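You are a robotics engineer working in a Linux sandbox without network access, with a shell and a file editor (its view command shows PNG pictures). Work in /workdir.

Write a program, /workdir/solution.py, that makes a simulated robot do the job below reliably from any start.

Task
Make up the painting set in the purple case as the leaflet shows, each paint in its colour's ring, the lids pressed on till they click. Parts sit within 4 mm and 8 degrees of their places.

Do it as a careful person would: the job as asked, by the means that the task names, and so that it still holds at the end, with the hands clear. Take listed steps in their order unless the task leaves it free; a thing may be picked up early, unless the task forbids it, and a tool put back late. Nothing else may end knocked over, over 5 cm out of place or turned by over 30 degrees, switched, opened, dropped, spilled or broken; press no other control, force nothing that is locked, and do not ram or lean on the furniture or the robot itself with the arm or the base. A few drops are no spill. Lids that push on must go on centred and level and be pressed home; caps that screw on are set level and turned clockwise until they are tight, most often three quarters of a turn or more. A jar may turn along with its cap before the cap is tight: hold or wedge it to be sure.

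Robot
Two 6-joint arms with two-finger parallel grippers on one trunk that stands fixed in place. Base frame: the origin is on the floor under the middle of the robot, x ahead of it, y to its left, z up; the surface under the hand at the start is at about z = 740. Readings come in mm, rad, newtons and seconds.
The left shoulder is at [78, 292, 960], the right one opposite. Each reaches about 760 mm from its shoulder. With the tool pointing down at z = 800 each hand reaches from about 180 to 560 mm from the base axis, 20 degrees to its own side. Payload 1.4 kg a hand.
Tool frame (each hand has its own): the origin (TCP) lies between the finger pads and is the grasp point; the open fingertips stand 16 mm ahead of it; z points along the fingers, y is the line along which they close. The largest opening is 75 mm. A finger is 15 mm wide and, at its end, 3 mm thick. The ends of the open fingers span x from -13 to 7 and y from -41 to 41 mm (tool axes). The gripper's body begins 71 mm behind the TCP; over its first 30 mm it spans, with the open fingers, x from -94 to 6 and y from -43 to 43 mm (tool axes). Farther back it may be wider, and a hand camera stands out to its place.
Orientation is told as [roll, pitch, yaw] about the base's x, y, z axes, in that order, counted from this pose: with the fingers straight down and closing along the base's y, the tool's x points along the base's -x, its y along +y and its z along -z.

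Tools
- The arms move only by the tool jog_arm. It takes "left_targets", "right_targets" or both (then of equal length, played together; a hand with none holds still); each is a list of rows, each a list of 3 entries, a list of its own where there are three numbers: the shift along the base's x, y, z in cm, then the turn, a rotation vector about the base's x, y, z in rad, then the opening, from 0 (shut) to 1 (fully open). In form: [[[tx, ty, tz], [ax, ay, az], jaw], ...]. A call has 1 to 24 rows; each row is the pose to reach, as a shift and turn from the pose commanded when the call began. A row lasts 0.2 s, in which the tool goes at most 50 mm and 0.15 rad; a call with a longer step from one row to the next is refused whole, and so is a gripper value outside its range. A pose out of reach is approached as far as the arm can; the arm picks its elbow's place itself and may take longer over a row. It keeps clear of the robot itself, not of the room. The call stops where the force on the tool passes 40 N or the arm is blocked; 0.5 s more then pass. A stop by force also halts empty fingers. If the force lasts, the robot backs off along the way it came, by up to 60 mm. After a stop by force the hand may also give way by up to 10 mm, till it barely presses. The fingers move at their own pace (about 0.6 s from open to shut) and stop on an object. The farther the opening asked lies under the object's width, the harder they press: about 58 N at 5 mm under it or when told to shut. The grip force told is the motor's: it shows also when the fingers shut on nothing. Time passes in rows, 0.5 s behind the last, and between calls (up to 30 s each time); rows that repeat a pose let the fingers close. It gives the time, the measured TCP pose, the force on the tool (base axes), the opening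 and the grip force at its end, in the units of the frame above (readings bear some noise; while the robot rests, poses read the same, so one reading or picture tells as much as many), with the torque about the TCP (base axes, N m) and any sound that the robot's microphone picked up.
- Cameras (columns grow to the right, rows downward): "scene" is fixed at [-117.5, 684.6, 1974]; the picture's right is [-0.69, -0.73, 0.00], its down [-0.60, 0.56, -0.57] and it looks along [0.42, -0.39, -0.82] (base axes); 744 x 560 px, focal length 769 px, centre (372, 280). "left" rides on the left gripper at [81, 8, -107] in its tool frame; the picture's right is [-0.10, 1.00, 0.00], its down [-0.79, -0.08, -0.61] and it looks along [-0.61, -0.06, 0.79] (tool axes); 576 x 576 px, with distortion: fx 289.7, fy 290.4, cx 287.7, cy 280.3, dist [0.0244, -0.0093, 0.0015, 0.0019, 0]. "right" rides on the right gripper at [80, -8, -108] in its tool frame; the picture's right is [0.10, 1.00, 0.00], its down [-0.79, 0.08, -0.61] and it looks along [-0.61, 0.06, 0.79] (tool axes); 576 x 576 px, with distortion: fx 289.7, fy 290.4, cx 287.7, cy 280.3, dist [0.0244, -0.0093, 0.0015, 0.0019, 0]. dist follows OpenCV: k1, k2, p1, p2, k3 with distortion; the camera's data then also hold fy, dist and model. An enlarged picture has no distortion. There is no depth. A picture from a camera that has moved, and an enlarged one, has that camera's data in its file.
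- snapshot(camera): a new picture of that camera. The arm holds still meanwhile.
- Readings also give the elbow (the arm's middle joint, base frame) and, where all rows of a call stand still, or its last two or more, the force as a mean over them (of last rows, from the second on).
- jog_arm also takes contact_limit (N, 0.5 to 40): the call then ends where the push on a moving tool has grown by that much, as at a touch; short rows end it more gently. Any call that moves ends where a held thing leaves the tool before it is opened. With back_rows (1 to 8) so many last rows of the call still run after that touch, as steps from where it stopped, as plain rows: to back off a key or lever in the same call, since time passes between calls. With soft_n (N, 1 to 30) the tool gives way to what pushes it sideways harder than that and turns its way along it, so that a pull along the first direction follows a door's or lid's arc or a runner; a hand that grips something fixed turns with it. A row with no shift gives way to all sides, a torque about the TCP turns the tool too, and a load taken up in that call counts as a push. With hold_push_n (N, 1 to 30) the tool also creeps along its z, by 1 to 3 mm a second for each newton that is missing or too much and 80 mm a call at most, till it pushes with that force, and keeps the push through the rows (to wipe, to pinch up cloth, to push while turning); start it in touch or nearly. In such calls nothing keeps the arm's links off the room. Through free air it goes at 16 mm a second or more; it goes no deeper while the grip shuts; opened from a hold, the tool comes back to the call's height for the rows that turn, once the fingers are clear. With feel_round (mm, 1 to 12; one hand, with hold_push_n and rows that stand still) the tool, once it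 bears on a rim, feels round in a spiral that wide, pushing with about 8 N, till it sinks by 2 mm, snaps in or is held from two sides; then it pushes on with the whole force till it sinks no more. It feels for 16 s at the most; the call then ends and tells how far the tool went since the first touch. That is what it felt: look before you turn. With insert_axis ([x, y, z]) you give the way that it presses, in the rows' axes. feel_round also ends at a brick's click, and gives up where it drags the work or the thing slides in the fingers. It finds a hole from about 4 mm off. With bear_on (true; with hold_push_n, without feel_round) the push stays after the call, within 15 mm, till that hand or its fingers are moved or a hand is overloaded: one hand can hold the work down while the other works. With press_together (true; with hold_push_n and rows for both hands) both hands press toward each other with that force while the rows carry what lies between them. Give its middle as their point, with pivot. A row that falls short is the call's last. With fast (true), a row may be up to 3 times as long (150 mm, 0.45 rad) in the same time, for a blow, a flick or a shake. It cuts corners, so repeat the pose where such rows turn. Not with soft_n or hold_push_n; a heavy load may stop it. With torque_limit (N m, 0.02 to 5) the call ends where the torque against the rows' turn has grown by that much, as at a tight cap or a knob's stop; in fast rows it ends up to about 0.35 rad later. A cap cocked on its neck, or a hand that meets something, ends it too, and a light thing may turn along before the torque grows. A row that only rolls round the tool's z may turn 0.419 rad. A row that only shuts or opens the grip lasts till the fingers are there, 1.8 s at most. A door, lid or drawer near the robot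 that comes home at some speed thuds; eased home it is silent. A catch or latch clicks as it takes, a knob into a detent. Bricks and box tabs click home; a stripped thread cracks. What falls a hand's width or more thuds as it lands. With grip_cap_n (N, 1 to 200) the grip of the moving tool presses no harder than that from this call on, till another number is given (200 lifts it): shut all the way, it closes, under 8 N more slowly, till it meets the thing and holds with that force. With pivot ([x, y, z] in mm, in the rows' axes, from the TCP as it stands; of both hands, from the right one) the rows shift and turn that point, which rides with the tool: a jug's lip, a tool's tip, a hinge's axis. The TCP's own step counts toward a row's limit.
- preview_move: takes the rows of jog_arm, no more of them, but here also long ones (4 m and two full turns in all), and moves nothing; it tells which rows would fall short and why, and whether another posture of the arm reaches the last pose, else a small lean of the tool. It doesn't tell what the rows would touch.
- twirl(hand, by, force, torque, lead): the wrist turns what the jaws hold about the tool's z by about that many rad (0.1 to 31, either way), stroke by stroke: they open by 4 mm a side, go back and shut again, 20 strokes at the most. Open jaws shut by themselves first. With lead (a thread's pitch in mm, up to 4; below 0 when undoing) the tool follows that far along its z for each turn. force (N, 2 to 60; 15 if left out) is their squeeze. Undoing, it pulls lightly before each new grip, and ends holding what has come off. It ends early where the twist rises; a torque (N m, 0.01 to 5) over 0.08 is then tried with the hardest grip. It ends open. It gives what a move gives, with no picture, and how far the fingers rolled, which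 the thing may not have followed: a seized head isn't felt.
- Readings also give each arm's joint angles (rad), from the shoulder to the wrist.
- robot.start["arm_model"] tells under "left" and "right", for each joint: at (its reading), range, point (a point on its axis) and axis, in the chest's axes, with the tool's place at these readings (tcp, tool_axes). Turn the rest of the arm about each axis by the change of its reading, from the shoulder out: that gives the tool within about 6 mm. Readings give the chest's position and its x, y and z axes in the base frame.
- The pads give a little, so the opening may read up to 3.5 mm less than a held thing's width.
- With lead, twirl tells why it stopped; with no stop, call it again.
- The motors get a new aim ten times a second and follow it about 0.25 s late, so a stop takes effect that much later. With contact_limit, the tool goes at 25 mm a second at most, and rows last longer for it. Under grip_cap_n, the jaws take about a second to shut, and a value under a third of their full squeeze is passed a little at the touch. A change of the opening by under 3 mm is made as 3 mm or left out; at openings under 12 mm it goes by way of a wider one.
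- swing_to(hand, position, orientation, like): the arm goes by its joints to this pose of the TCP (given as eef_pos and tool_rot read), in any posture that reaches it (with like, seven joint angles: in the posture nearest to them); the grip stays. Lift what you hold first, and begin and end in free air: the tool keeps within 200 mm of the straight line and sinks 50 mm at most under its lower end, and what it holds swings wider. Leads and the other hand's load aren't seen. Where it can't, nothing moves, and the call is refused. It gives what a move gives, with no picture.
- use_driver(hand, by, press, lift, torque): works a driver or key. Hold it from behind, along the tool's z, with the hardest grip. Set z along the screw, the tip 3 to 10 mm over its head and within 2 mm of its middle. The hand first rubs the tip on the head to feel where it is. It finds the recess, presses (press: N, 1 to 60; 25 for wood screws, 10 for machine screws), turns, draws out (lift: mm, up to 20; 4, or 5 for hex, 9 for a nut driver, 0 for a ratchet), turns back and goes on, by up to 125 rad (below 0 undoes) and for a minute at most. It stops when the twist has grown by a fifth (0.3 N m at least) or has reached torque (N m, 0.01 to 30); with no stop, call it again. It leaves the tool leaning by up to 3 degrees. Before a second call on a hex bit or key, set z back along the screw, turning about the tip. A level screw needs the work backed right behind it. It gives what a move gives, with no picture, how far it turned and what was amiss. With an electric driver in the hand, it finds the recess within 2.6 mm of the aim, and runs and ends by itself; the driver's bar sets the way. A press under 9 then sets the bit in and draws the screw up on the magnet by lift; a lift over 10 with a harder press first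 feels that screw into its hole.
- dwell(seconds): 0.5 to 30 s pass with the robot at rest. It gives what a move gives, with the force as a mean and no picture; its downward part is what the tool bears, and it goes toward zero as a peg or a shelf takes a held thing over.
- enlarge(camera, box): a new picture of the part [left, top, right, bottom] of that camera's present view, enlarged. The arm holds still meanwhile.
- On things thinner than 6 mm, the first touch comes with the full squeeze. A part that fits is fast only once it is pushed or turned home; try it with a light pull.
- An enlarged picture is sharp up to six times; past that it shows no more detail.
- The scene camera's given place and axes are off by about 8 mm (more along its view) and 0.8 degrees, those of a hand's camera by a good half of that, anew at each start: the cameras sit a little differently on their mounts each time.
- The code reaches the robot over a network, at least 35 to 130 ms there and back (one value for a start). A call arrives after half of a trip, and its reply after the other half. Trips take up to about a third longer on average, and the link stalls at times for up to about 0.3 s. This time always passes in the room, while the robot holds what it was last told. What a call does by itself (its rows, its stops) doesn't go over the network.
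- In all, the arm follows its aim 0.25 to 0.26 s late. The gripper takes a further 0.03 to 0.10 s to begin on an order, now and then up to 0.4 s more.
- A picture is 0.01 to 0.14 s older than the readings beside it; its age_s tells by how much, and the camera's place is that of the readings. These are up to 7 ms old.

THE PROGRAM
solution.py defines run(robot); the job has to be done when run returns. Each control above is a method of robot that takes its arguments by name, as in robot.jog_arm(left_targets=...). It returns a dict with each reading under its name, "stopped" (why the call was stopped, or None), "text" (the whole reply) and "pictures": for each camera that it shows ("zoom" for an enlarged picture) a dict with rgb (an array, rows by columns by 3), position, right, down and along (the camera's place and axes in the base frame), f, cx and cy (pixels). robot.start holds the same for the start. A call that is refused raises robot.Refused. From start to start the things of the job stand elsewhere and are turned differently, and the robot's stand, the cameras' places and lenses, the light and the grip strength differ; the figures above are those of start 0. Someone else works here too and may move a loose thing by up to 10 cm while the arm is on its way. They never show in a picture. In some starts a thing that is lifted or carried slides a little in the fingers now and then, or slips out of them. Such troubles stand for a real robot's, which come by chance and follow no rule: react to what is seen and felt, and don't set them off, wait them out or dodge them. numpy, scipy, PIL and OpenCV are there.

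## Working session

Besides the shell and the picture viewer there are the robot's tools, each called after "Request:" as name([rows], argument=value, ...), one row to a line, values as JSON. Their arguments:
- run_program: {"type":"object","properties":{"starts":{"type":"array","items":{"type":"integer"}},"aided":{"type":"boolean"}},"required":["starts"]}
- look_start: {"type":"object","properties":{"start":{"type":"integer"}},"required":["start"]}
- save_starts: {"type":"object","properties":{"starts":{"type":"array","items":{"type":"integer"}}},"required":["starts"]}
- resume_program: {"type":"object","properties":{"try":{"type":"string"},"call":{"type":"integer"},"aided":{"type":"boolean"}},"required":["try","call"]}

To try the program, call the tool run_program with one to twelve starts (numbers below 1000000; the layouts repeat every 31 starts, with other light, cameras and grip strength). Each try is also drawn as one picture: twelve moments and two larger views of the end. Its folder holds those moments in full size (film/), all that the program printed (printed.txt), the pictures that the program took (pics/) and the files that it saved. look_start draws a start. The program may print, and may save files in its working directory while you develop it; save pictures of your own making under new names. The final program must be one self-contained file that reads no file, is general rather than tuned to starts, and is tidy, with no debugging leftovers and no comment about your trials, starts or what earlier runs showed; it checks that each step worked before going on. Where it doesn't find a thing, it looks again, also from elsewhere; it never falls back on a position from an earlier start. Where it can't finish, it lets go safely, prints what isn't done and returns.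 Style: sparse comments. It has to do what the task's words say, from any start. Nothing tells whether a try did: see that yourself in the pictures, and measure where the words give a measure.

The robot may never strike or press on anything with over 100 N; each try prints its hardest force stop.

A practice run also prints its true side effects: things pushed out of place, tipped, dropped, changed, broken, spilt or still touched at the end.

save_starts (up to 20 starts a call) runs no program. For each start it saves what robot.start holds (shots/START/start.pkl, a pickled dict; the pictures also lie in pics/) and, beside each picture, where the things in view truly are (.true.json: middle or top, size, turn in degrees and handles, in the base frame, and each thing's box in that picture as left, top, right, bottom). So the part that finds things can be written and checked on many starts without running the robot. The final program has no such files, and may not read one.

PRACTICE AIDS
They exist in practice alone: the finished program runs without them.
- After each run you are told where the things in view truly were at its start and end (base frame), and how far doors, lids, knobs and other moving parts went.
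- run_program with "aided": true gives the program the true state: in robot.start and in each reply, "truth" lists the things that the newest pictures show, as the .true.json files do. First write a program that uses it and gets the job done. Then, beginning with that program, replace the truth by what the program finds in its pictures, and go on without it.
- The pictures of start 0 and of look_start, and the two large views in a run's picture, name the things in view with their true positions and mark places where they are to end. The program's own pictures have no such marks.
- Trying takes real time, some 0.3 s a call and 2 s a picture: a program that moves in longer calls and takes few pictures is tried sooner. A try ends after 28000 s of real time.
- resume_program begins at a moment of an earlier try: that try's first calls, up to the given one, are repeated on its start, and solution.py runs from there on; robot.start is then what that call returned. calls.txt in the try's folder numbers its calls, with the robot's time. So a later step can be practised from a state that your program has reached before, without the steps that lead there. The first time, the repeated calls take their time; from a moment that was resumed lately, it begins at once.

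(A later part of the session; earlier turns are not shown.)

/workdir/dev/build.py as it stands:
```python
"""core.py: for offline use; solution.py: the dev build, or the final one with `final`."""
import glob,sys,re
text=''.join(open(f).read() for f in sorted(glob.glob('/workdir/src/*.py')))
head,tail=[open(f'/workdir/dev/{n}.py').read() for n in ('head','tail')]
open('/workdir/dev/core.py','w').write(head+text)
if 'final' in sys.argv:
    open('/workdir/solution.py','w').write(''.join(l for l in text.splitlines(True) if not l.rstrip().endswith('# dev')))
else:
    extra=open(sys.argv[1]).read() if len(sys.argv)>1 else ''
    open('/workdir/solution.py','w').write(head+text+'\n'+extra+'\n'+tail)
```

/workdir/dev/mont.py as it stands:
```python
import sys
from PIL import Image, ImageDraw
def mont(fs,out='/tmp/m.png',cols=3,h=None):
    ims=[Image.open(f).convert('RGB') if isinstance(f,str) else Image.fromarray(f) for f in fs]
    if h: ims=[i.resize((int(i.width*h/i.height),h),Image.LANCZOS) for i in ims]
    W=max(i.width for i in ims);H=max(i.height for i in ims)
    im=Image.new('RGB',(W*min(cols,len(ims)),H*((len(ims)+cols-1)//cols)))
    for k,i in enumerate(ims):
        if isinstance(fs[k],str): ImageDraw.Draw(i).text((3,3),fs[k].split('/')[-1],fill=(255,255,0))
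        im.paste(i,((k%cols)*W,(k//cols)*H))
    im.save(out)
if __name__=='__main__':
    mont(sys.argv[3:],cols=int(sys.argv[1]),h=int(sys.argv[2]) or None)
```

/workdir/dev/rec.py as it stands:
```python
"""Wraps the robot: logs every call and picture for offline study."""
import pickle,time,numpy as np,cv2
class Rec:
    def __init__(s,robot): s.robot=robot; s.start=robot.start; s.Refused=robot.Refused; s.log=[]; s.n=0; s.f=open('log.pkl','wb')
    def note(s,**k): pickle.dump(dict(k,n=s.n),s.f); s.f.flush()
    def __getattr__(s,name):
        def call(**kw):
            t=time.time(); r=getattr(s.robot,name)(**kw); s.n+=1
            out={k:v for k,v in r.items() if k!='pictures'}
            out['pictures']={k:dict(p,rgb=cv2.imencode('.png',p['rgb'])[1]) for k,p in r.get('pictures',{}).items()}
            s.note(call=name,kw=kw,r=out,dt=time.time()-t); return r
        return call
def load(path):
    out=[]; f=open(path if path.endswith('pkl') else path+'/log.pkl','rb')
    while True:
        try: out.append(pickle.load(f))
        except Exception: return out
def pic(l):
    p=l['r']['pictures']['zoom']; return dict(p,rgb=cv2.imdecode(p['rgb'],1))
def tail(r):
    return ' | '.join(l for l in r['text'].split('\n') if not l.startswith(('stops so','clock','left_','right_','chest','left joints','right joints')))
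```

Request:
run_program(starts=[310,314,315,317,320,322,329,331,336,338,339,340])

```text
start 310: the program ran to its end; ended at 773 s after 381 calls; force stops 0; side effects: none; picture: runs/047_start310/film.png
truly, at the start (base frame, mm): painting set case middle [519.0, 75.0, 749.0], turned -90.0 degrees; chunky plaster star middle [751.0, 430.0, 749.0], turned -16.0 degrees; chunky plaster butterfly middle [330.0, -10.0, 749.0], turned 98.0 degrees; chunky plaster daisy middle [692.0, 288.0, 749.0], turned 69.0 degrees; chunky plaster frog middle [669.0, 529.0, 749.0], turned -77.0 degrees; chunky plaster heart middle [681.0, 101.0, 749.0], turned -42.0 degrees; chunky plaster paw middle [469.0, 499.0, 752.0], turned 176.0 degrees; red paint pot middle [381.0, -142.0, 755.0], turned 10.0 degrees; yellow paint pot middle [419.0, -233.0, 755.0], turned 163.0 degrees; green paint pot middle [623.0, -226.0, 755.0], turned -80.0 degrees; blue paint pot middle [711.0, 18.0, 755.0], turned 70.0 degrees; pink paint pot middle [689.0, -152.0, 755.0], turned -175.0 degrees; chunky paint brush middle [356.0, 398.0, 757.0], turned -174.0 degrees; chunky paint brush middle [400.0, 403.0, 757.0], turned -174.0 degrees; paint pot lid middle [373.0, 76.0, 746.0], turned -158.0 degrees; paint pot lid middle [365.0, -302.0, 746.0], turned -96.0 degrees
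truly, at the end (base frame, mm): painting set case middle [517.0, 74.0, 749.0], turned -90.0 degrees; chunky plaster star middle [523.0, 141.0, 757.0], turned -90.0 degrees; chunky plaster butterfly middle [519.0, 75.0, 757.0], turned -90.0 degrees; chunky plaster daisy middle [520.0, 6.0, 757.0], turned -30.0 degrees; chunky plaster frog middle [457.0, 142.0, 757.0], turned -90.0 degrees; chunky plaster heart middle [454.0, 72.0, 757.0], turned -91.0 degrees; chunky plaster paw middle [456.0, 7.0, 757.0], turned -90.0 degrees; red paint pot middle [586.0, 185.0, 763.0], turned 10.0 degrees; yellow paint pot middle [585.0, 129.0, 763.0], turned 143.0 degrees; green paint pot middle [585.0, 74.0, 763.0], turned -42.0 degrees; blue paint pot middle [584.0, 18.0, 763.0], turned 52.0 degrees; pink paint pot middle [583.0, -38.0, 763.0], turned 153.0 degrees; chunky paint brush middle [488.0, -54.0, 753.0], turned -90.0 degrees; chunky paint brush middle [489.0, 202.0, 753.0], turned -90.0 degrees; paint pot lid middle [585.0, 129.0, 775.0], turned -148.0 degrees; paint pot lid middle [585.0, 74.0, 775.0], turned -106.0 degrees
blue: the fingers missed it
The set is made up.

start 314: the program ran to its end; ended at 789 s after 372 calls; force stops 0; side effects: none; picture: runs/047_start314/film.png
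truly, at the start (base frame, mm): painting set case middle [531.0, 75.0, 749.0], turned -92.0 degrees; chunky plaster star middle [596.0, 575.0, 749.0], turned 2.0 degrees; chunky plaster butterfly middle [729.0, 412.0, 749.0], turned 43.0 degrees; chunky plaster daisy middle [483.0, 547.0, 749.0], turned -4.0 degrees; chunky plaster frog middle [696.0, 324.0, 749.0], turned -116.0 degrees; chunky plaster heart middle [489.0, 372.0, 752.0], turned 106.0 degrees; chunky plaster paw middle [537.0, 468.0, 752.0], turned 14.0 degrees; red paint pot middle [718.0, 120.0, 755.0], turned -160.0 degrees; yellow paint pot middle [381.0, -121.0, 755.0], turned 91.0 degrees; green paint pot middle [707.0, -78.0, 755.0], turned 162.0 degrees; blue paint pot middle [379.0, -342.0, 755.0], turned 143.0 degrees; pink paint pot middle [426.0, -243.0, 755.0], turned 120.0 degrees; chunky paint brush middle [366.0, 358.0, 757.0], turned 173.0 degrees; chunky paint brush middle [410.0, 353.0, 757.0], turned 173.0 degrees; paint pot lid middle [708.0, -255.0, 746.0], turned -46.0 degrees; paint pot lid middle [663.0, -347.0, 746.0], turned -161.0 degrees
truly, at the end (base frame, mm): painting set case middle [527.0, 75.0, 749.0], turned -93.0 degrees; chunky plaster star middle [536.0, 142.0, 757.0], turned -93.0 degrees; chunky plaster butterfly middle [529.0, 76.0, 757.0], turned -92.0 degrees; chunky plaster daisy middle [527.0, 8.0, 757.0], turned -92.0 degrees; chunky plaster frog middle [472.0, 146.0, 757.0], turned -91.0 degrees; chunky plaster heart middle [465.0, 78.0, 757.0], turned -93.0 degrees; chunky plaster paw middle [464.0, 9.0, 757.0], turned -91.0 degrees; red paint pot middle [601.0, 184.0, 763.0], turned 136.0 degrees; yellow paint pot middle [598.0, 128.0, 763.0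], turned 30.0 degrees; green paint pot middle [595.0, 73.0, 763.0], turned 159.0 degrees; blue paint pot middle [593.0, 17.0, 763.0], turned 107.0 degrees; pink paint pot middle [590.0, -39.0, 763.0], turned 148.0 degrees; chunky paint brush middle [505.0, 204.0, 753.0], turned -93.0 degrees; chunky paint brush middle [493.0, -51.0, 753.0], turned 87.0 degrees; paint pot lid middle [593.0, 17.0, 775.0], turned -39.0 degrees; paint pot lid middle [590.0, -39.0, 775.0], turned 165.0 degrees
The set is made up.

start 315: the program ran to its end; ended at 960 s after 480 calls; force stops 0; side effects: none; picture: runs/047_start315/film.png
truly, at the start (base frame, mm): painting set case middle [519.0, 25.0, 749.0], turned -90.0 degrees; chunky plaster star middle [697.0, 148.0, 749.0], turned 8.0 degrees; chunky plaster butterfly middle [720.0, -3.0, 749.0], turned -83.0 degrees; chunky plaster daisy middle [724.0, 348.0, 749.0], turned 131.0 degrees; chunky plaster frog middle [458.0, 440.0, 752.0], turned -9.0 degrees; chunky plaster heart middle [574.0, 537.0, 749.0], turned -57.0 degrees; chunky plaster paw middle [386.0, 490.0, 749.0], turned 159.0 degrees; red paint pot middle [796.0, -340.0, 755.0], turned 179.0 degrees; yellow paint pot middle [385.0, -300.0, 755.0], turned 122.0 degrees; green paint pot middle [688.0, -151.0, 755.0], turned 40.0 degrees; blue paint pot middle [374.0, -74.0, 755.0], turned 49.0 degrees; pink paint pot middle [507.0, -361.0, 755.0], turned -142.0 degrees; chunky paint brush middle [363.0, 284.0, 757.0], turned -180.0 degrees; chunky paint brush middle [407.0, 284.0, 757.0], turned -180.0 degrees; paint pot lid middle [709.0, -257.0, 746.0], turned -147.0 degrees; paint pot lid middle [360.0, -10.0, 746.0], turned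 99.0 degrees
truly, at the end (base frame, mm): painting set case middle [515.0, 24.0, 749.0], turned -91.0 degrees; chunky plaster star middle [520.0, 93.0, 757.0], turned -19.0 degrees; chunky plaster butterfly middle [517.0, 26.0, 757.0], turned -91.0 degrees; chunky plaster daisy middle [518.0, -44.0, 757.0], turned 30.0 degrees; chunky plaster frog middle [456.0, 94.0, 757.0], turned -94.0 degrees; chunky plaster heart middle [454.0, 24.0, 757.0], turned -91.0 degrees; chunky plaster paw middle [454.0, -43.0, 757.0], turned -91.0 degrees; red paint pot middle [584.0, 135.0, 763.0], turned -50.0 degrees; yellow paint pot middle [584.0, 79.0, 763.0], turned 100.0 degrees; green paint pot middle [583.0, 25.0, 763.0], turned 42.0 degrees; blue paint pot middle [582.0, -32.0, 763.0], turned 19.0 degrees; pink paint pot middle [582.0, -88.0, 763.0], turned -147.0 degrees; chunky paint brush middle [488.0, 152.0, 753.0], turned -91.0 degrees; chunky paint brush middle [486.0, -104.0, 753.0], turned -91.0 degrees; paint pot lid middle [583.0, 25.0, 775.0], turned -148.0 degrees; paint pot lid middle [584.0, 79.0, 775.0], turned 88.0 degrees
butterfly: the fingers missed it
butterfly: the fingers missed it
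The set is made up.

start 317: the program ran to its end; ended at 817 s after 396 calls; force stops 0; side effects: none; picture: runs/047_start317/film.png
truly, at the start (base frame, mm): painting set case middle [576.0, -14.0, 749.0], turned -85.0 degrees; chunky plaster star middle [401.0, 178.0, 749.0], turned -177.0 degrees; chunky plaster butterfly middle [346.0, 98.0, 749.0], turned 30.0 degrees; chunky plaster daisy middle [610.0, 291.0, 749.0], turned 86.0 degrees; chunky plaster frog middle [619.0, 217.0, 749.0], turned -75.0 degrees; chunky plaster heart middle [668.0, 372.0, 749.0], turned 123.0 degrees; chunky plaster paw middle [346.0, 457.0, 749.0], turned 58.0 degrees; red paint pot middle [780.0, -381.0, 755.0], turned -146.0 degrees; yellow paint pot middle [311.0, 21.0, 755.0], turned 46.0 degrees; green paint pot middle [420.0, -272.0, 755.0], turned -104.0 degrees; blue paint pot middle [567.0, -239.0, 755.0], turned -25.0 degrees; pink paint pot middle [410.0, -176.0, 755.0], turned -106.0 degrees; chunky paint brush middle [306.0, 334.0, 757.0], turned -176.0 degrees; chunky paint brush middle [350.0, 337.0, 757.0], turned -176.0 degrees; paint pot lid middle [329.0, -102.0, 746.0], turned -67.0 degrees; paint pot lid middle [596.0, -320.0, 746.0], turned -154.0 degrees
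truly, at the end (base frame, mm): painting set case middle [567.0, -12.0, 749.0], turned -86.0 degrees; chunky plaster star middle [566.0, 53.0, 757.0], turned -157.0 degrees; chunky plaster butterfly middle [568.0, -10.0, 757.0], turned -86.0 degrees; chunky plaster daisy middle [575.0, -80.0, 757.0], turned 95.0 degrees; chunky plaster frog middle [503.0, 50.0, 757.0], turned -86.0 degrees; chunky plaster heart middle [504.0, -18.0, 757.0], turned -86.0 degrees; chunky plaster paw middle [513.0, -86.0, 757.0], turned -86.0 degrees; red paint pot middle [626.0, 104.0, 763.0], turned -15.0 degrees; yellow paint pot middle [631.0, 48.0, 763.0], turned 141.0 degrees; green paint pot middle [634.0, -7.0, 763.0], turned -76.0 degrees; blue paint pot middle [638.0, -63.0, 763.0], turned 3.0 degrees; pink paint pot middle [643.0, -118.0, 763.0], turned -113.0 degrees; chunky paint brush middle [529.0, 113.0, 753.0], turned 94.0 degrees; chunky paint brush middle [549.0, -143.0, 753.0], turned -86.0 degrees; paint pot lid middle [626.0, 104.0, 775.0], turned -32.0 degrees; paint pot lid middle [638.0, -63.0, 775.0], turned -178.0 degrees
The set is made up.

start 320: the program ran to its end; ended at 730 s after 370 calls; force stops 0; side effects: none; picture: runs/047_start320/film.png
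truly, at the start (base frame, mm): painting set case middle [557.0, 108.0, 749.0], turned -174.0 degrees; chunky plaster star middle [680.0, 600.0, 749.0], turned -80.0 degrees; chunky plaster butterfly middle [487.0, 287.0, 749.0], turned 155.0 degrees; chunky plaster daisy middle [501.0, 628.0, 749.0], turned 35.0 degrees; chunky plaster frog middle [341.0, 112.0, 749.0], turned -99.0 degrees; chunky plaster heart middle [328.0, 306.0, 749.0], turned -163.0 degrees; chunky plaster paw middle [366.0, 570.0, 749.0], turned -18.0 degrees; red paint pot middle [394.0, -254.0, 755.0], turned -148.0 degrees; yellow paint pot middle [590.0, -290.0, 755.0], turned -51.0 degrees; green paint pot middle [476.0, -190.0, 755.0], turned -155.0 degrees; blue paint pot middle [490.0, -128.0, 755.0], turned 24.0 degrees; pink paint pot middle [565.0, -212.0, 755.0], turned -13.0 degrees; chunky paint brush middle [374.0, 436.0, 757.0], turned 170.0 degrees; chunky paint brush middle [417.0, 428.0, 757.0], turned 170.0 degrees; paint pot lid middle [336.0, -52.0, 746.0], turned 89.0 degrees; paint pot lid middle [474.0, -296.0, 746.0], turned 64.0 degrees
truly, at the end (base frame, mm): painting set case middle [563.0, 106.0, 749.0], turned -175.0 degrees; chunky plaster star middle [630.0, 108.0, 757.0], turned 113.0 degrees; chunky plaster butterfly middle [565.0, 105.0, 757.0], turned -174.0 degrees; chunky plaster daisy middle [495.0, 97.0, 757.0], turned -54.0 degrees; chunky plaster frog middle [626.0, 173.0, 757.0], turned -173.0 degrees; chunky plaster heart middle [556.0, 167.0, 757.0], turned -174.0 degrees; chunky plaster paw middle [489.0, 160.0, 757.0], turned -174.0 degrees; red paint pot middle [681.0, 49.0, 763.0], turned -172.0 degrees; yellow paint pot middle [626.0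, 44.0, 763.0], turned -25.0 degrees; green paint pot middle [570.0, 39.0, 763.0], turned -140.0 degrees; blue paint pot middle [514.0, 34.0, 763.0], turned 21.0 degrees; pink paint pot middle [457.0, 28.0, 763.0], turned 3.0 degrees; chunky paint brush middle [433.0, 122.0, 753.0], turned 6.0 degrees; chunky paint brush middle [688.0, 146.0, 753.0], turned 5.0 degrees; paint pot lid middle [681.0, 49.0, 775.0], turned 154.0 degrees; paint pot lid middle [457.0, 28.0, 775.0], turned -41.0 degrees
star: it does not go home
The set is made up.

start 322: the program ran to its end; ended at 814 s after 377 calls; force stops 0; side effects: none; picture: runs/047_start322/film.png
truly, at the start (base frame, mm): painting set case middle [369.0, -25.0, 749.0], turned -90.0 degrees; chunky plaster star middle [366.0, 365.0, 752.0], turned -179.0 degrees; chunky plaster butterfly middle [528.0, 16.0, 749.0], turned 147.0 degrees; chunky plaster daisy middle [447.0, 414.0, 751.0], turned 154.0 degrees; chunky plaster frog middle [578.0, 350.0, 749.0], turned 82.0 degrees; chunky plaster heart middle [340.0, 191.0, 752.0], turned -35.0 degrees; chunky plaster paw middle [381.0, 490.0, 749.0], turned 97.0 degrees; red paint pot middle [571.0, -163.0, 755.0], turned 35.0 degrees; yellow paint pot middle [563.0, -438.0, 755.0], turned 174.0 degrees; green paint pot middle [363.0, -234.0, 755.0], turned -88.0 degrees; blue paint pot middle [638.0, -305.0, 755.0], turned 142.0 degrees; pink paint pot middle [432.0, -366.0, 755.0], turned -85.0 degrees; chunky paint brush middle [202.0, 290.0, 757.0], turned 174.0 degrees; chunky paint brush middle [246.0, 286.0, 757.0], turned 174.0 degrees; paint pot lid middle [266.0, -297.0, 746.0], turned 90.0 degrees; paint pot lid middle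 [554.0, -98.0, 746.0], turned 164.0 degrees
truly, at the end (base frame, mm): painting set case middle [369.0, -25.0, 749.0], turned -90.0 degrees; chunky plaster star middle [370.0, 42.0, 757.0], turned 126.0 degrees; chunky plaster butterfly middle [369.0, -23.0, 757.0], turned -90.0 degrees; chunky plaster daisy middle [371.0, -92.0, 757.0], turned 90.0 degrees; chunky plaster frog middle [308.0, 43.0, 757.0], turned -90.0 degrees; chunky plaster heart middle [307.0, -27.0, 757.0], turned -90.0 degrees; chunky plaster paw middle [307.0, -93.0, 757.0], turned -90.0 degrees; red paint pot middle [436.0, 86.0, 763.0], turned 35.0 degrees; yellow paint pot middle [437.0, 31.0, 763.0], turned -123.0 degrees; green paint pot middle [436.0, -25.0, 763.0], turned -105.0 degrees; blue paint pot middle [436.0, -81.0, 763.0], turned 101.0 degrees; pink paint pot middle [436.0, -137.0, 763.0], turned -164.0 degrees; chunky paint brush middle [340.0, 103.0, 753.0], turned 90.0 degrees; chunky paint brush middle [340.0, -153.0, 753.0], turned -90.0 degrees; paint pot lid middle [436.0, -81.0, 775.0], turned -30.0 degrees; paint pot lid middle [436.0, 86.0, 775.0], turned 113.0 degrees
The set is made up.

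start 329: the program ran to its end; ended at 711 s after 335 calls; force stops 0; side effects: none; picture: runs/047_start329/film.png
truly, at the start (base frame, mm): painting set case middle [506.0, -85.0, 749.0], turned -78.0 degrees; chunky plaster star middle [402.0, 324.0, 752.0], turned 69.0 degrees; chunky plaster butterfly middle [570.0, 144.0, 749.0], turned 170.0 degrees; chunky plaster daisy middle [496.0, 246.0, 752.0], turned -17.0 degrees; chunky plaster frog middle [412.0, 430.0, 749.0], turned -150.0 degrees; chunky plaster heart middle [296.0, 30.0, 749.0], turned 124.0 degrees; chunky plaster paw middle [639.0, 314.0, 749.0], turned -2.0 degrees; red paint pot middle [637.0, -366.0, 755.0], turned -148.0 degrees; yellow paint pot middle [575.0, -329.0, 755.0], turned 47.0 degrees; green paint pot middle [305.0, -222.0, 755.0], turned 55.0 degrees; blue paint pot middle [250.0, -366.0, 755.0], turned -88.0 degrees; pink paint pot middle [463.0, -475.0, 755.0], turned 18.0 degrees; chunky paint brush middle [250.0, 242.0, 757.0], turned -177.0 degrees; chunky paint brush middle [294.0, 244.0, 757.0], turned -177.0 degrees; paint pot lid middle [412.0, -346.0, 746.0], turned 0.0 degrees; paint pot lid middle [512.0, -304.0, 746.0], turned 84.0 degrees
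truly, at the end (base frame, mm): painting set case middle [502.0, -84.0, 749.0], turned -77.0 degrees; chunky plaster star middle [488.0, -19.0, 757.0], turned 138.0 degrees; chunky plaster butterfly middle [503.0, -83.0, 757.0], turned -78.0 degrees; chunky plaster daisy middle [520.0, -150.0, 757.0], turned -17.0 degrees; chunky plaster frog middle [429.0, -32.0, 757.0], turned -78.0 degrees; chunky plaster heart middle [442.0, -100.0, 757.0], turned -77.0 degrees; chunky plaster paw middle [457.0, -163.0, 757.0], turned -76.0 degrees; red paint pot middle [543.0, 41.0, 763.0], turned -114.0 degrees; yellow paint pot middle [556.0, -14.0, 763.0], turned 59.0 degrees; green paint pot middle [567.0, -69.0, 763.0], turned 137.0 degrees; blue paint pot middle [579.0, -124.0, 763.0], turned 177.0 degrees; pink paint pot middle [592.0, -178.0, 763.0], turned -7.0 degrees; chunky paint brush middle [445.0, 35.0, 753.0], turned -78.0 degrees; chunky paint brush middle [501.0, -215.0, 753.0], turned -77.0 degrees; paint pot lid middle [567.0, -69.0, 775.0], turned -27.0 degrees; paint pot lid middle [556.0, -14.0, 775.0], turned 137.0 degrees
The set is made up.

start 331: the program ran to its end; ended at 660 s after 326 calls; force stops 0; side effects: none; picture: runs/047_start331/film.png
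truly, at the start (base frame, mm): painting set case middle [434.0, -19.0, 749.0], turned -177.0 degrees; chunky plaster star middle [571.0, 231.0, 749.0], turned 16.0 degrees; chunky plaster butterfly middle [190.0, -71.0, 749.0], turned 55.0 degrees; chunky plaster daisy middle [444.0, 310.0, 752.0], turned 95.0 degrees; chunky plaster frog middle [409.0, 431.0, 749.0], turned -10.0 degrees; chunky plaster heart middle [217.0, 99.0, 749.0], turned 165.0 degrees; chunky plaster paw middle [423.0, 170.0, 752.0], turned -33.0 degrees; red paint pot middle [391.0, -207.0, 755.0], turned -129.0 degrees; yellow paint pot middle [590.0, -313.0, 755.0], turned 106.0 degrees; green paint pot middle [272.0, -244.0, 755.0], turned -168.0 degrees; blue paint pot middle [404.0, -320.0, 755.0], turned 19.0 degrees; pink paint pot middle [558.0, -406.0, 755.0], turned -152.0 degrees; chunky paint brush middle [212.0, 283.0, 757.0], turned -165.0 degrees; chunky paint brush middle [255.0, 295.0, 757.0], turned -165.0 degrees; paint pot lid middle [399.0, -380.0, 746.0], turned 66.0 degrees; paint pot lid middle [204.0, -163.0, 746.0], turned -36.0 degrees
truly, at the end (base frame, mm): painting set case middle [434.0, -18.0, 749.0], turned -177.0 degrees; chunky plaster star middle [501.0, -15.0, 757.0], turned 39.0 degrees; chunky plaster butterfly middle [436.0, -20.0, 757.0], turned -177.0 degrees; chunky plaster daisy middle [366.0, -25.0, 757.0], turned 63.0 degrees; chunky plaster frog middle [497.0, 46.0, 757.0], turned -175.0 degrees; chunky plaster heart middle [428.0, 44.0, 757.0], turned -176.0 degrees; chunky plaster paw middle [363.0, 37.0, 757.0], turned -177.0 degrees; red paint pot middle [550.0, -79.0, 763.0], turned -155.0 degrees; yellow paint pot middle [493.0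, -83.0, 763.0], turned 38.0 degrees; green paint pot middle [438.0, -85.0, 763.0], turned 116.0 degrees; blue paint pot middle [381.0, -89.0, 763.0], turned -48.0 degrees; chunky paint brush middle [561.0, 17.0, 753.0], turned 3.0 degrees; chunky paint brush middle [305.0, 3.0, 753.0], turned -177.0 degrees; paint pot lid middle [493.0, -83.0, 775.0], turned -62.0 degrees; paint pot lid middle [550.0, -79.0, 775.0], turned -143.0 degrees; paint pot lid middle [326.0, -92.0, 775.0], turned 4.0 degrees
lid: it is not where it was
The set is made up.

start 336: the program ran to its end; ended at 698 s after 319 calls; force stops 0; side effects: none; picture: runs/047_start336/film.png
truly, at the start (base frame, mm): painting set case middle [369.0, -75.0, 749.0], turned -90.0 degrees; chunky plaster star middle [214.0, 33.0, 749.0], turned -19.0 degrees; chunky plaster butterfly middle [452.0, 213.0, 752.0], turned 29.0 degrees; chunky plaster daisy middle [190.0, 135.0, 749.0], turned -163.0 degrees; chunky plaster frog middle [438.0, 396.0, 749.0], turned 110.0 degrees; chunky plaster heart middle [553.0, 121.0, 749.0], turned 101.0 degrees; chunky plaster paw middle [269.0, 140.0, 749.0], turned 94.0 degrees; red paint pot middle [332.0, -403.0, 755.0], turned 107.0 degrees; yellow paint pot middle [481.0, -336.0, 755.0], turned 88.0 degrees; green paint pot middle [244.0, -377.0, 755.0], turned 150.0 degrees; blue paint pot middle [493.0, -430.0, 755.0], turned 162.0 degrees; pink paint pot middle [340.0, -312.0, 755.0], turned -59.0 degrees; chunky paint brush middle [218.0, 287.0, 757.0], turned 173.0 degrees; chunky paint brush middle [261.0, 281.0, 757.0], turned 173.0 degrees; paint pot lid middle [442.0, -550.0, 746.0], turned -115.0 degrees; paint pot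 lid middle [535.0, -248.0, 746.0], turned 34.0 degrees
truly, at the end (base frame, mm): painting set case middle [368.0, -75.0, 749.0], turned -90.0 degrees; chunky plaster star middle [369.0, -6.0, 757.0], turned 54.0 degrees; chunky plaster butterfly middle [369.0, -74.0, 757.0], turned -90.0 degrees; chunky plaster daisy middle [371.0, -143.0, 757.0], turned 30.0 degrees; chunky plaster frog middle [309.0, -7.0, 757.0], turned -89.0 degrees; chunky plaster heart middle [306.0, -75.0, 757.0], turned -89.0 degrees; chunky plaster paw middle [308.0, -143.0, 757.0], turned -90.0 degrees; red paint pot middle [436.0, 37.0, 763.0], turned 47.0 degrees; yellow paint pot middle [436.0, -19.0, 763.0], turned 18.0 degrees; green paint pot middle [436.0, -75.0, 763.0], turned 140.0 degrees; blue paint pot middle [436.0, -131.0, 763.0], turned 80.0 degrees; pink paint pot middle [435.0, -187.0, 763.0], turned -149.0 degrees; chunky paint brush middle [340.0, 53.0, 753.0], turned 90.0 degrees; chunky paint brush middle [340.0, -203.0, 753.0], turned -90.0 degrees; paint pot lid middle [436.0, 37.0, 775.0], turned 134.0 degrees; paint pot lid middle [436.0, -131.0, 775.0], turned -96.0 degrees
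The set is made up.

start 338: the program ran to its end; ended at 785 s after 364 calls; force stops 0; side effects: none; picture: runs/047_start338/film.png
truly, at the start (base frame, mm): painting set case middle [358.0, 130.0, 749.0], turned -91.0 degrees; chunky plaster star middle [483.0, 601.0, 749.0], turned -14.0 degrees; chunky plaster butterfly middle [202.0, 220.0, 749.0], turned -48.0 degrees; chunky plaster daisy middle [551.0, 412.0, 749.0], turned -2.0 degrees; chunky plaster frog middle [414.0, 525.0, 752.0], turned 153.0 degrees; chunky plaster heart middle [474.0, 388.0, 751.0], turned 27.0 degrees; chunky plaster paw middle [584.0, 524.0, 749.0], turned -3.0 degrees; red paint pot middle [199.0, 89.0, 755.0], turned -140.0 degrees; yellow paint pot middle [536.0, -13.0, 755.0], turned -131.0 degrees; green paint pot middle [204.0, -307.0, 755.0], turned -125.0 degrees; blue paint pot middle [332.0, -340.0, 755.0], turned 103.0 degrees; pink paint pot middle [498.0, -94.0, 755.0], turned -17.0 degrees; chunky paint brush middle [231.0, 404.0, 757.0], turned 177.0 degrees; chunky paint brush middle [275.0, 401.0, 757.0], turned 177.0 degrees; paint pot lid middle [556.0, 156.0, 746.0], turned -121.0 degrees; paint pot lid middle [324.0, -179.0, 746.0], turned 21.0 degrees
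truly, at the end (base frame, mm): painting set case middle [359.0, 131.0, 749.0], turned -91.0 degrees; chunky plaster star middle [365.0, 199.0, 757.0], turned -91.0 degrees; chunky plaster butterfly middle [361.0, 133.0, 757.0], turned -91.0 degrees; chunky plaster daisy middle [360.0, 62.0, 757.0], turned -91.0 degrees; chunky plaster frog middle [300.0, 199.0, 757.0], turned -91.0 degrees; chunky plaster heart middle [297.0, 129.0, 757.0], turned -91.0 degrees; chunky plaster paw middle [297.0, 63.0, 757.0], turned -91.0 degrees; red paint pot middle [429.0, 242.0, 763.0], turned 148.0 degrees; yellow paint pot middle [428.0, 186.0, 763.0], turned 140.0 degrees; green paint pot middle [427.0, 129.0, 763.0], turned 45.0 degrees; blue paint pot middle [427.0, 74.0, 763.0], turned -106.0 degrees; pink paint pot middle [425.0, 18.0, 763.0], turned -67.0 degrees; chunky paint brush middle [332.0, 260.0, 753.0], turned -91.0 degrees; chunky paint brush middle [328.0, 3.0, 753.0], turned 89.0 degrees; paint pot lid middle [428.0, 186.0, 775.0], turned -92.0 degrees; paint pot lid middle [427.0, 74.0, 775.0], turned 121.0 degrees
The set is made up.

start 339: the program ran to its end; ended at 693 s after 346 calls; force stops 0; side effects: none; picture: runs/047_start339/film.png
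truly, at the start (base frame, mm): painting set case middle [394.0, 126.0, 749.0], turned -177.0 degrees; chunky plaster star middle [528.0, 364.0, 749.0], turned 163.0 degrees; chunky plaster butterfly middle [565.0, 544.0, 749.0], turned 137.0 degrees; chunky plaster daisy middle [231.0, 613.0, 749.0], turned 101.0 degrees; chunky plaster frog middle [425.0, 648.0, 749.0], turned -150.0 degrees; chunky plaster heart middle [349.0, 342.0, 752.0], turned -94.0 degrees; chunky plaster paw middle [359.0, 419.0, 752.0], turned 170.0 degrees; red paint pot middle [224.0, -278.0, 755.0], turned -128.0 degrees; yellow paint pot middle [417.0, -147.0, 755.0], turned 33.0 degrees; green paint pot middle [330.0, -226.0, 755.0], turned -84.0 degrees; blue paint pot middle [544.0, -320.0, 755.0], turned 134.0 degrees; pink paint pot middle [350.0, -75.0, 755.0], turned 106.0 degrees; chunky paint brush middle [208.0, 487.0, 757.0], turned 177.0 degrees; chunky paint brush middle [252.0, 485.0, 757.0], turned 177.0 degrees; paint pot lid middle [281.0, -135.0, 746.0], turned -136.0 degrees; paint pot lid middle [511.0, -240.0, 746.0], turned -146.0 degrees
truly, at the end (base frame, mm): painting set case middle [394.0, 126.0, 749.0], turned -177.0 degrees; chunky plaster star middle [459.0, 126.0, 757.0], turned 111.0 degrees; chunky plaster butterfly middle [396.0, 125.0, 757.0], turned -177.0 degrees; chunky plaster daisy middle [325.0, 118.0, 757.0], turned -117.0 degrees; chunky plaster frog middle [459.0, 188.0, 757.0], turned -177.0 degrees; chunky plaster heart middle [388.0, 188.0, 757.0], turned -177.0 degrees; chunky plaster paw middle [322.0, 181.0, 757.0], turned -177.0 degrees; red paint pot middle [509.0, 65.0, 763.0], turned -103.0 degrees; yellow paint pot middle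 [453.0, 61.0, 763.0], turned -33.0 degrees; green paint pot middle [397.0, 58.0, 763.0], turned -152.0 degrees; blue paint pot middle [342.0, 54.0, 763.0], turned 49.0 degrees; pink paint pot middle [286.0, 52.0, 763.0], turned -24.0 degrees; chunky paint brush middle [520.0, 162.0, 753.0], turned 3.0 degrees; chunky paint brush middle [265.0, 147.0, 753.0], turned 3.0 degrees; paint pot lid middle [453.0, 61.0, 775.0], turned 177.0 degrees; paint pot lid middle [286.0, 52.0, 775.0], turned 118.0 degrees
The set is made up.

start 340: the program ran to its end; ended at 655 s after 320 calls; force stops 0; side effects: none; picture: runs/047_start340/film.png
truly, at the start (base frame, mm): painting set case middle [362.0, 64.0, 749.0], turned -100.0 degrees; chunky plaster star middle [322.0, 530.0, 749.0], turned -88.0 degrees; chunky plaster butterfly middle [625.0, 351.0, 749.0], turned 123.0 degrees; chunky plaster daisy middle [561.0, 527.0, 749.0], turned 75.0 degrees; chunky plaster frog middle [596.0, 183.0, 749.0], turned 148.0 degrees; chunky plaster heart middle [614.0, 88.0, 749.0], turned -141.0 degrees; chunky plaster paw middle [447.0, 286.0, 752.0], turned 79.0 degrees; red paint pot middle [629.0, -91.0, 755.0], turned 73.0 degrees; yellow paint pot middle [711.0, -188.0, 755.0], turned -26.0 degrees; green paint pot middle [564.0, -61.0, 755.0], turned 88.0 degrees; blue paint pot middle [475.0, -280.0, 755.0], turned 51.0 degrees; pink paint pot middle [623.0, -185.0, 755.0], turned 17.0 degrees; chunky paint brush middle [268.0, 396.0, 757.0], turned 167.0 degrees; chunky paint brush middle [311.0, 386.0, 757.0], turned 167.0 degrees; paint pot lid middle [460.0, -167.0, 746.0], turned -17.0 degrees; paint pot lid middle [564.0, -320.0, 746.0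], turned 70.0 degrees
truly, at the end (base frame, mm): painting set case middle [361.0, 64.0, 749.0], turned -100.0 degrees; chunky plaster star middle [378.0, 129.0, 757.0], turned -173.0 degrees; chunky plaster butterfly middle [363.0, 64.0, 757.0], turned -101.0 degrees; chunky plaster daisy middle [352.0, -3.0, 757.0], turned -40.0 degrees; chunky plaster frog middle [315.0, 143.0, 757.0], turned -101.0 degrees; chunky plaster heart middle [300.0, 73.0, 757.0], turned -100.0 degrees; chunky plaster paw middle [289.0, 7.0, 757.0], turned -101.0 degrees; red paint pot middle [449.0, 161.0, 763.0], turned 90.0 degrees; yellow paint pot middle [438.0, 107.0, 763.0], turned -76.0 degrees; green paint pot middle [429.0, 52.0, 763.0], turned 58.0 degrees; blue paint pot middle [418.0, -3.0, 763.0], turned -10.0 degrees; pink paint pot middle [408.0, -58.0, 763.0], turned -44.0 degrees; chunky paint brush middle [356.0, 195.0, 753.0], turned 79.0 degrees; chunky paint brush middle [310.0, -57.0, 753.0], turned 80.0 degrees; paint pot lid middle [438.0, 107.0, 775.0], turned 33.0 degrees; paint pot lid middle [418.0, -3.0, 775.0], turned -91.0 degrees
The set is made up.
```

```bash
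cd /workdir && cp solution.py dev/final_047.py && cat dev/endv.py && python3 dev/endv.py 047; for d in runs/047_*; do echo $d $(grep -c snap $d/calls.txt); done; head -c 1500 runs/047_start315/calls.txt
```

```text
"""endv.py PREFIX: each run's last hand picture, cut to the case"""
import sys,glob,json,cv2,numpy as np; sys.path.insert(0,'/workdir/dev')
from mont import mont
ims=[]
for d in sorted(glob.glob('/workdir/runs/'+sys.argv[1]+'*')):
    f=sorted(glob.glob(d+'/pics/*zoom*.png'),key=lambda f:int(f.split('/')[-1].split('_')[0]))[-1]
    im=cv2.imread(f)[...,::-1].copy(); r,g,b=np.moveaxis(im.astype(float)+3,-1,0)
    m=cv2.morphologyEx(((b>1.5*g)&(r>1.15*g)&(b>r)).astype(np.uint8),cv2.MORPH_CLOSE,np.ones((9,9)))
    n,lab,st,_=cv2.connectedComponentsWithStats(m); x,y,w,h=st[1+st[1:,4].argmax(),:4]
    s=max(w,h)//2+22; cx,cy=x+w//2,y+h//2
    im=cv2.resize(cv2.getRectSubPix(im,(int(2*s),int(2*s)),(float(cx),float(cy))),(480,480),interpolation=cv2.INTER_CUBIC)
    im=(255*(im/255.)**0.8).astype(np.uint8)
    cv2.putText(im,d.split('/')[-1],(4,18),0,.6,(255,255,0),2); ims.append(im)
mont(ims,cols=4)
runs/047_start310 0
runs/047_start314 0
runs/047_start315 0
runs/047_start317 0
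runs/047_start320 0
runs/047_start322 0
runs/047_start329 0
runs/047_start331 0
runs/047_start336 0
runs/047_start338 0
runs/047_start339 0
runs/047_start340 0
1 2.2 s swing_to
2 3.8 s swing_to
3 3.9 s enlarge
4 4.8 s enlarge
5 7.0 s swing_to
6 10.0 s jog_arm
7 10.2 s enlarge
8 14.3 s jog_arm
9 14.4 s enlarge
10 17.4 s jog_arm
11 17.5 s enlarge
12 22.4 s jog_arm
13 22.4 s enlarge
14 25.5 s jog_arm
15 25.6 s enlarge
16 30.3 s jog_arm
17 32.2 s swing_to
18 34.1 s swing_to
19 37.3 s jog_arm
20 37.4 s enlarge
21 41.5 s jog_arm
22 41.6 s enlarge
23 44.3 s jog_arm
24 44.4 s enlarge
25 49.3 s jog_arm
26 49.4 s enlarge
27 52.1 s jog_arm
28 52.1 s enlarge
29 56.0 s jog_arm
30 58.0 s swing_to
31 58.0 s enlarge
32 58.2 s enlarge
33 58.4 s enlarge
34 58.7 s enlarge
35 58.9 s enlarge
36 59.1 s enlarge
37 59.4 s enlarge
38 59.6 s enlarge
39 59.8 s enlarge
40 60.0 s enlarge
41 87.1 s swing_to
42 91.3 s jog_arm
43 91.4 s enlarge
44 111.1 s enlarge
45 111.7 s enlarge
46 112.4 s enlarge
47 118.5 s jog_arm
48 118.6 s enlarge
49 119.4 s enlarge
50 128.3 s jog_arm
51 128.3 s enlarge
52 128.6 s enlarge
53 131.9 s jog_arm
54 131.9 s enlarge
55 134.3 s jog_arm
56 134.3 s enlarge
57 136.7 s jog_arm
58 136.7 s enlarge
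59 139.0 s jog_arm
60 139.1 s enlarge
61 141.2 s jog_arm
62 147.5 s jog_arm
63 149.7 s jog_arm
64 151.6 s swing_to
65 153.5 s swing_to
66 159.0 s jog_arm
67 159.1 s enlarge
68 159.4 s enlarge
69 162.7 s jog_arm
70 162.8 s enlarge
71 166.3 s jog_arm
72 166.3 s enlarge
73 168.6 s jog_arm
74 168.7 s enlarge
75 171.0 s jog_arm
76 171.1 s enlarge
77 173.4 s jog_arm
78 173.4 s enlarge
79 175.3 s jog_arm
80 183.0 s jog_arm
81 184.9 s swing_to
82 186.8
```

View /tmp/m.png

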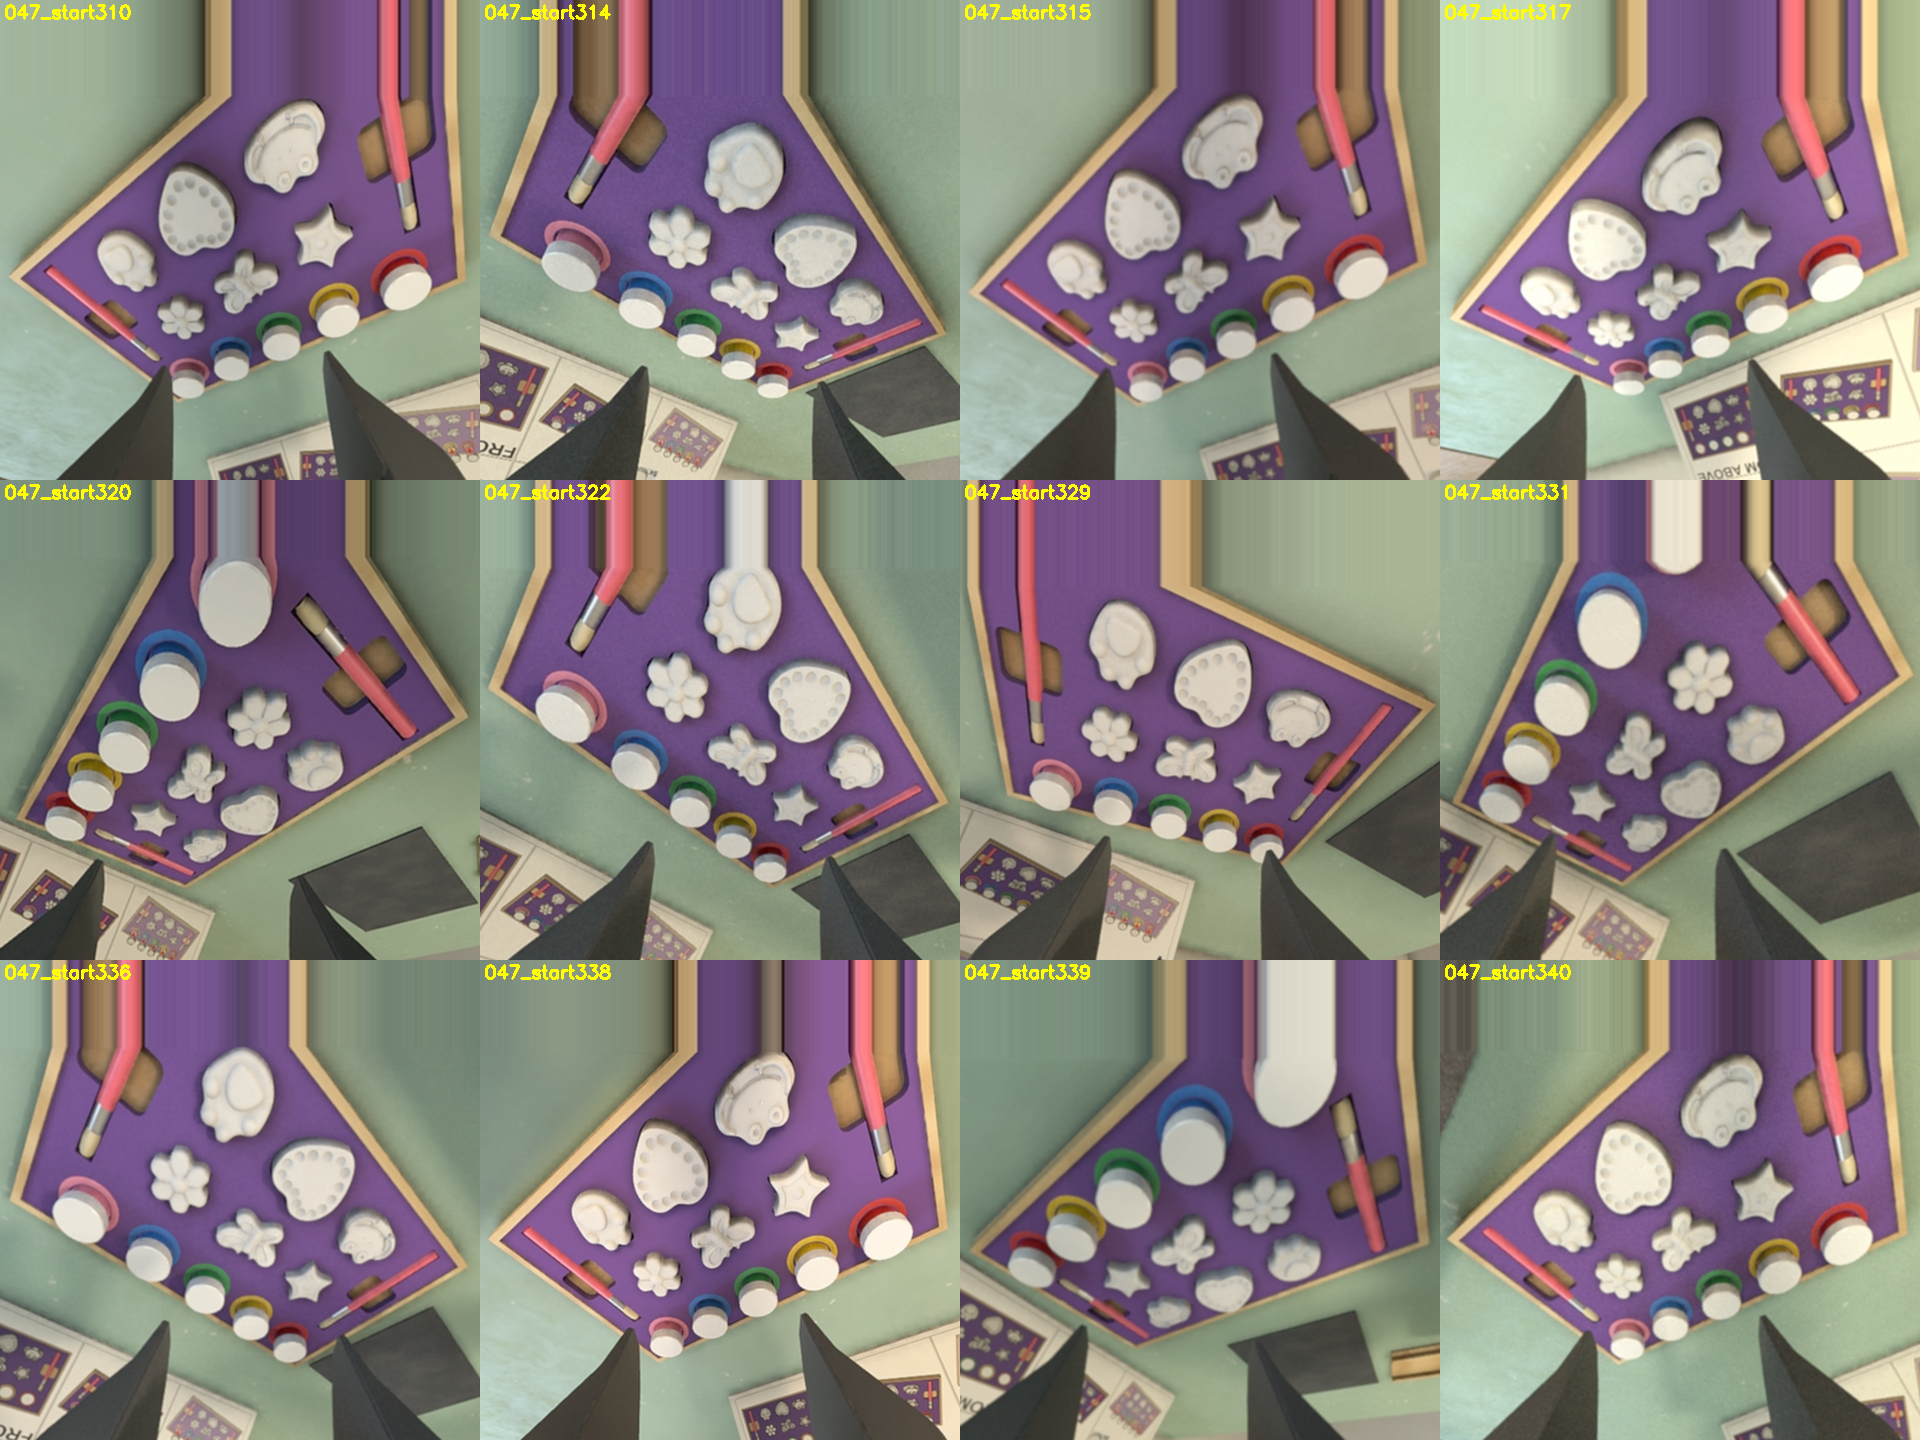

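```bash
cd /workdir && ls runs/047_start315 && cat runs/047_start315/printed.txt && ls runs/047_start315/pics | wc -l && ls runs/047_start315/pics | head -8 && cat runs/047_start315/pics/$(ls runs/047_start315/pics | grep json | sed -n 30p); cat dev/un.py
```

```text
calls.txt
film
film.png
pics
printed.txt
solution.py
butterfly: the fingers missed it
butterfly: the fingers missed it
The set is made up.
460
000_left.json
000_left.png
000_right.json
000_right.png
000_scene.json
000_scene.png
003_zoom.json
003_zoom.png
{"position": [182.3, 81.4, 1023.0], "right": [0.9172, 0.398, -0.015], "down": [0.3035, -0.6742, 0.6733], "along": [0.2578, -0.6222, -0.7392], "f": 292.6, "cx": 289.7, "cy": 281.7, "age_s": 0.022}"""un.py RUN: notes and true tilts merged"""
import sys,re; sys.path.insert(0,'/workdir/dev')
from rec import *; import glob
d=glob.glob('/workdir/runs/'+sys.argv[1]+'*')[0]; seen={}; ev=[]
lo,hi=(int(sys.argv[2]),int(sys.argv[3])) if len(sys.argv)>2 else (42,9999)
for l in load(d):
    for t in l.get('r',{}).get('truth') or []:
        k=t['name']; v=np.r_[t['centre'],t['tilt']/3]
        if not any(abs(v-o).max()<4 for o in seen.setdefault(k,[])):
            if seen[k] and (t['centre'][2]<768 or 'lid' not in k) and t['centre'][2]<775: ev.append((l['n'],f"      TRUE {k.split()[-1] if 'pot' not in k or 'lid' in k else k.split()[0]} {t['centre']} tilt {t['tilt']}"))
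            seen[k].append(v)
for l in open(d+'/notes.txt'):
    m=re.match(r'\[(\d+)\] (\w+)',l)
    if m and m.group(2) in ('PLAN','SETBACK','closer','upset','gripped','MEND','MENDED','lying','STOP','OUT','rough'): ev.append((int(m.group(1)),re.sub(r'np.float64|array|(?<=\.\d\d)\d+','',l.rstrip())[:150]))
for n,t in sorted(ev,key=lambda e:e[0]):
    if lo<=n<=hi: print(t if t[0]=='[' else f'[{n}]'+t)
```

```bash
cd /workdir && python3 dev/build.py && wc -l solution.py
```

```text
2621 solution.py
```

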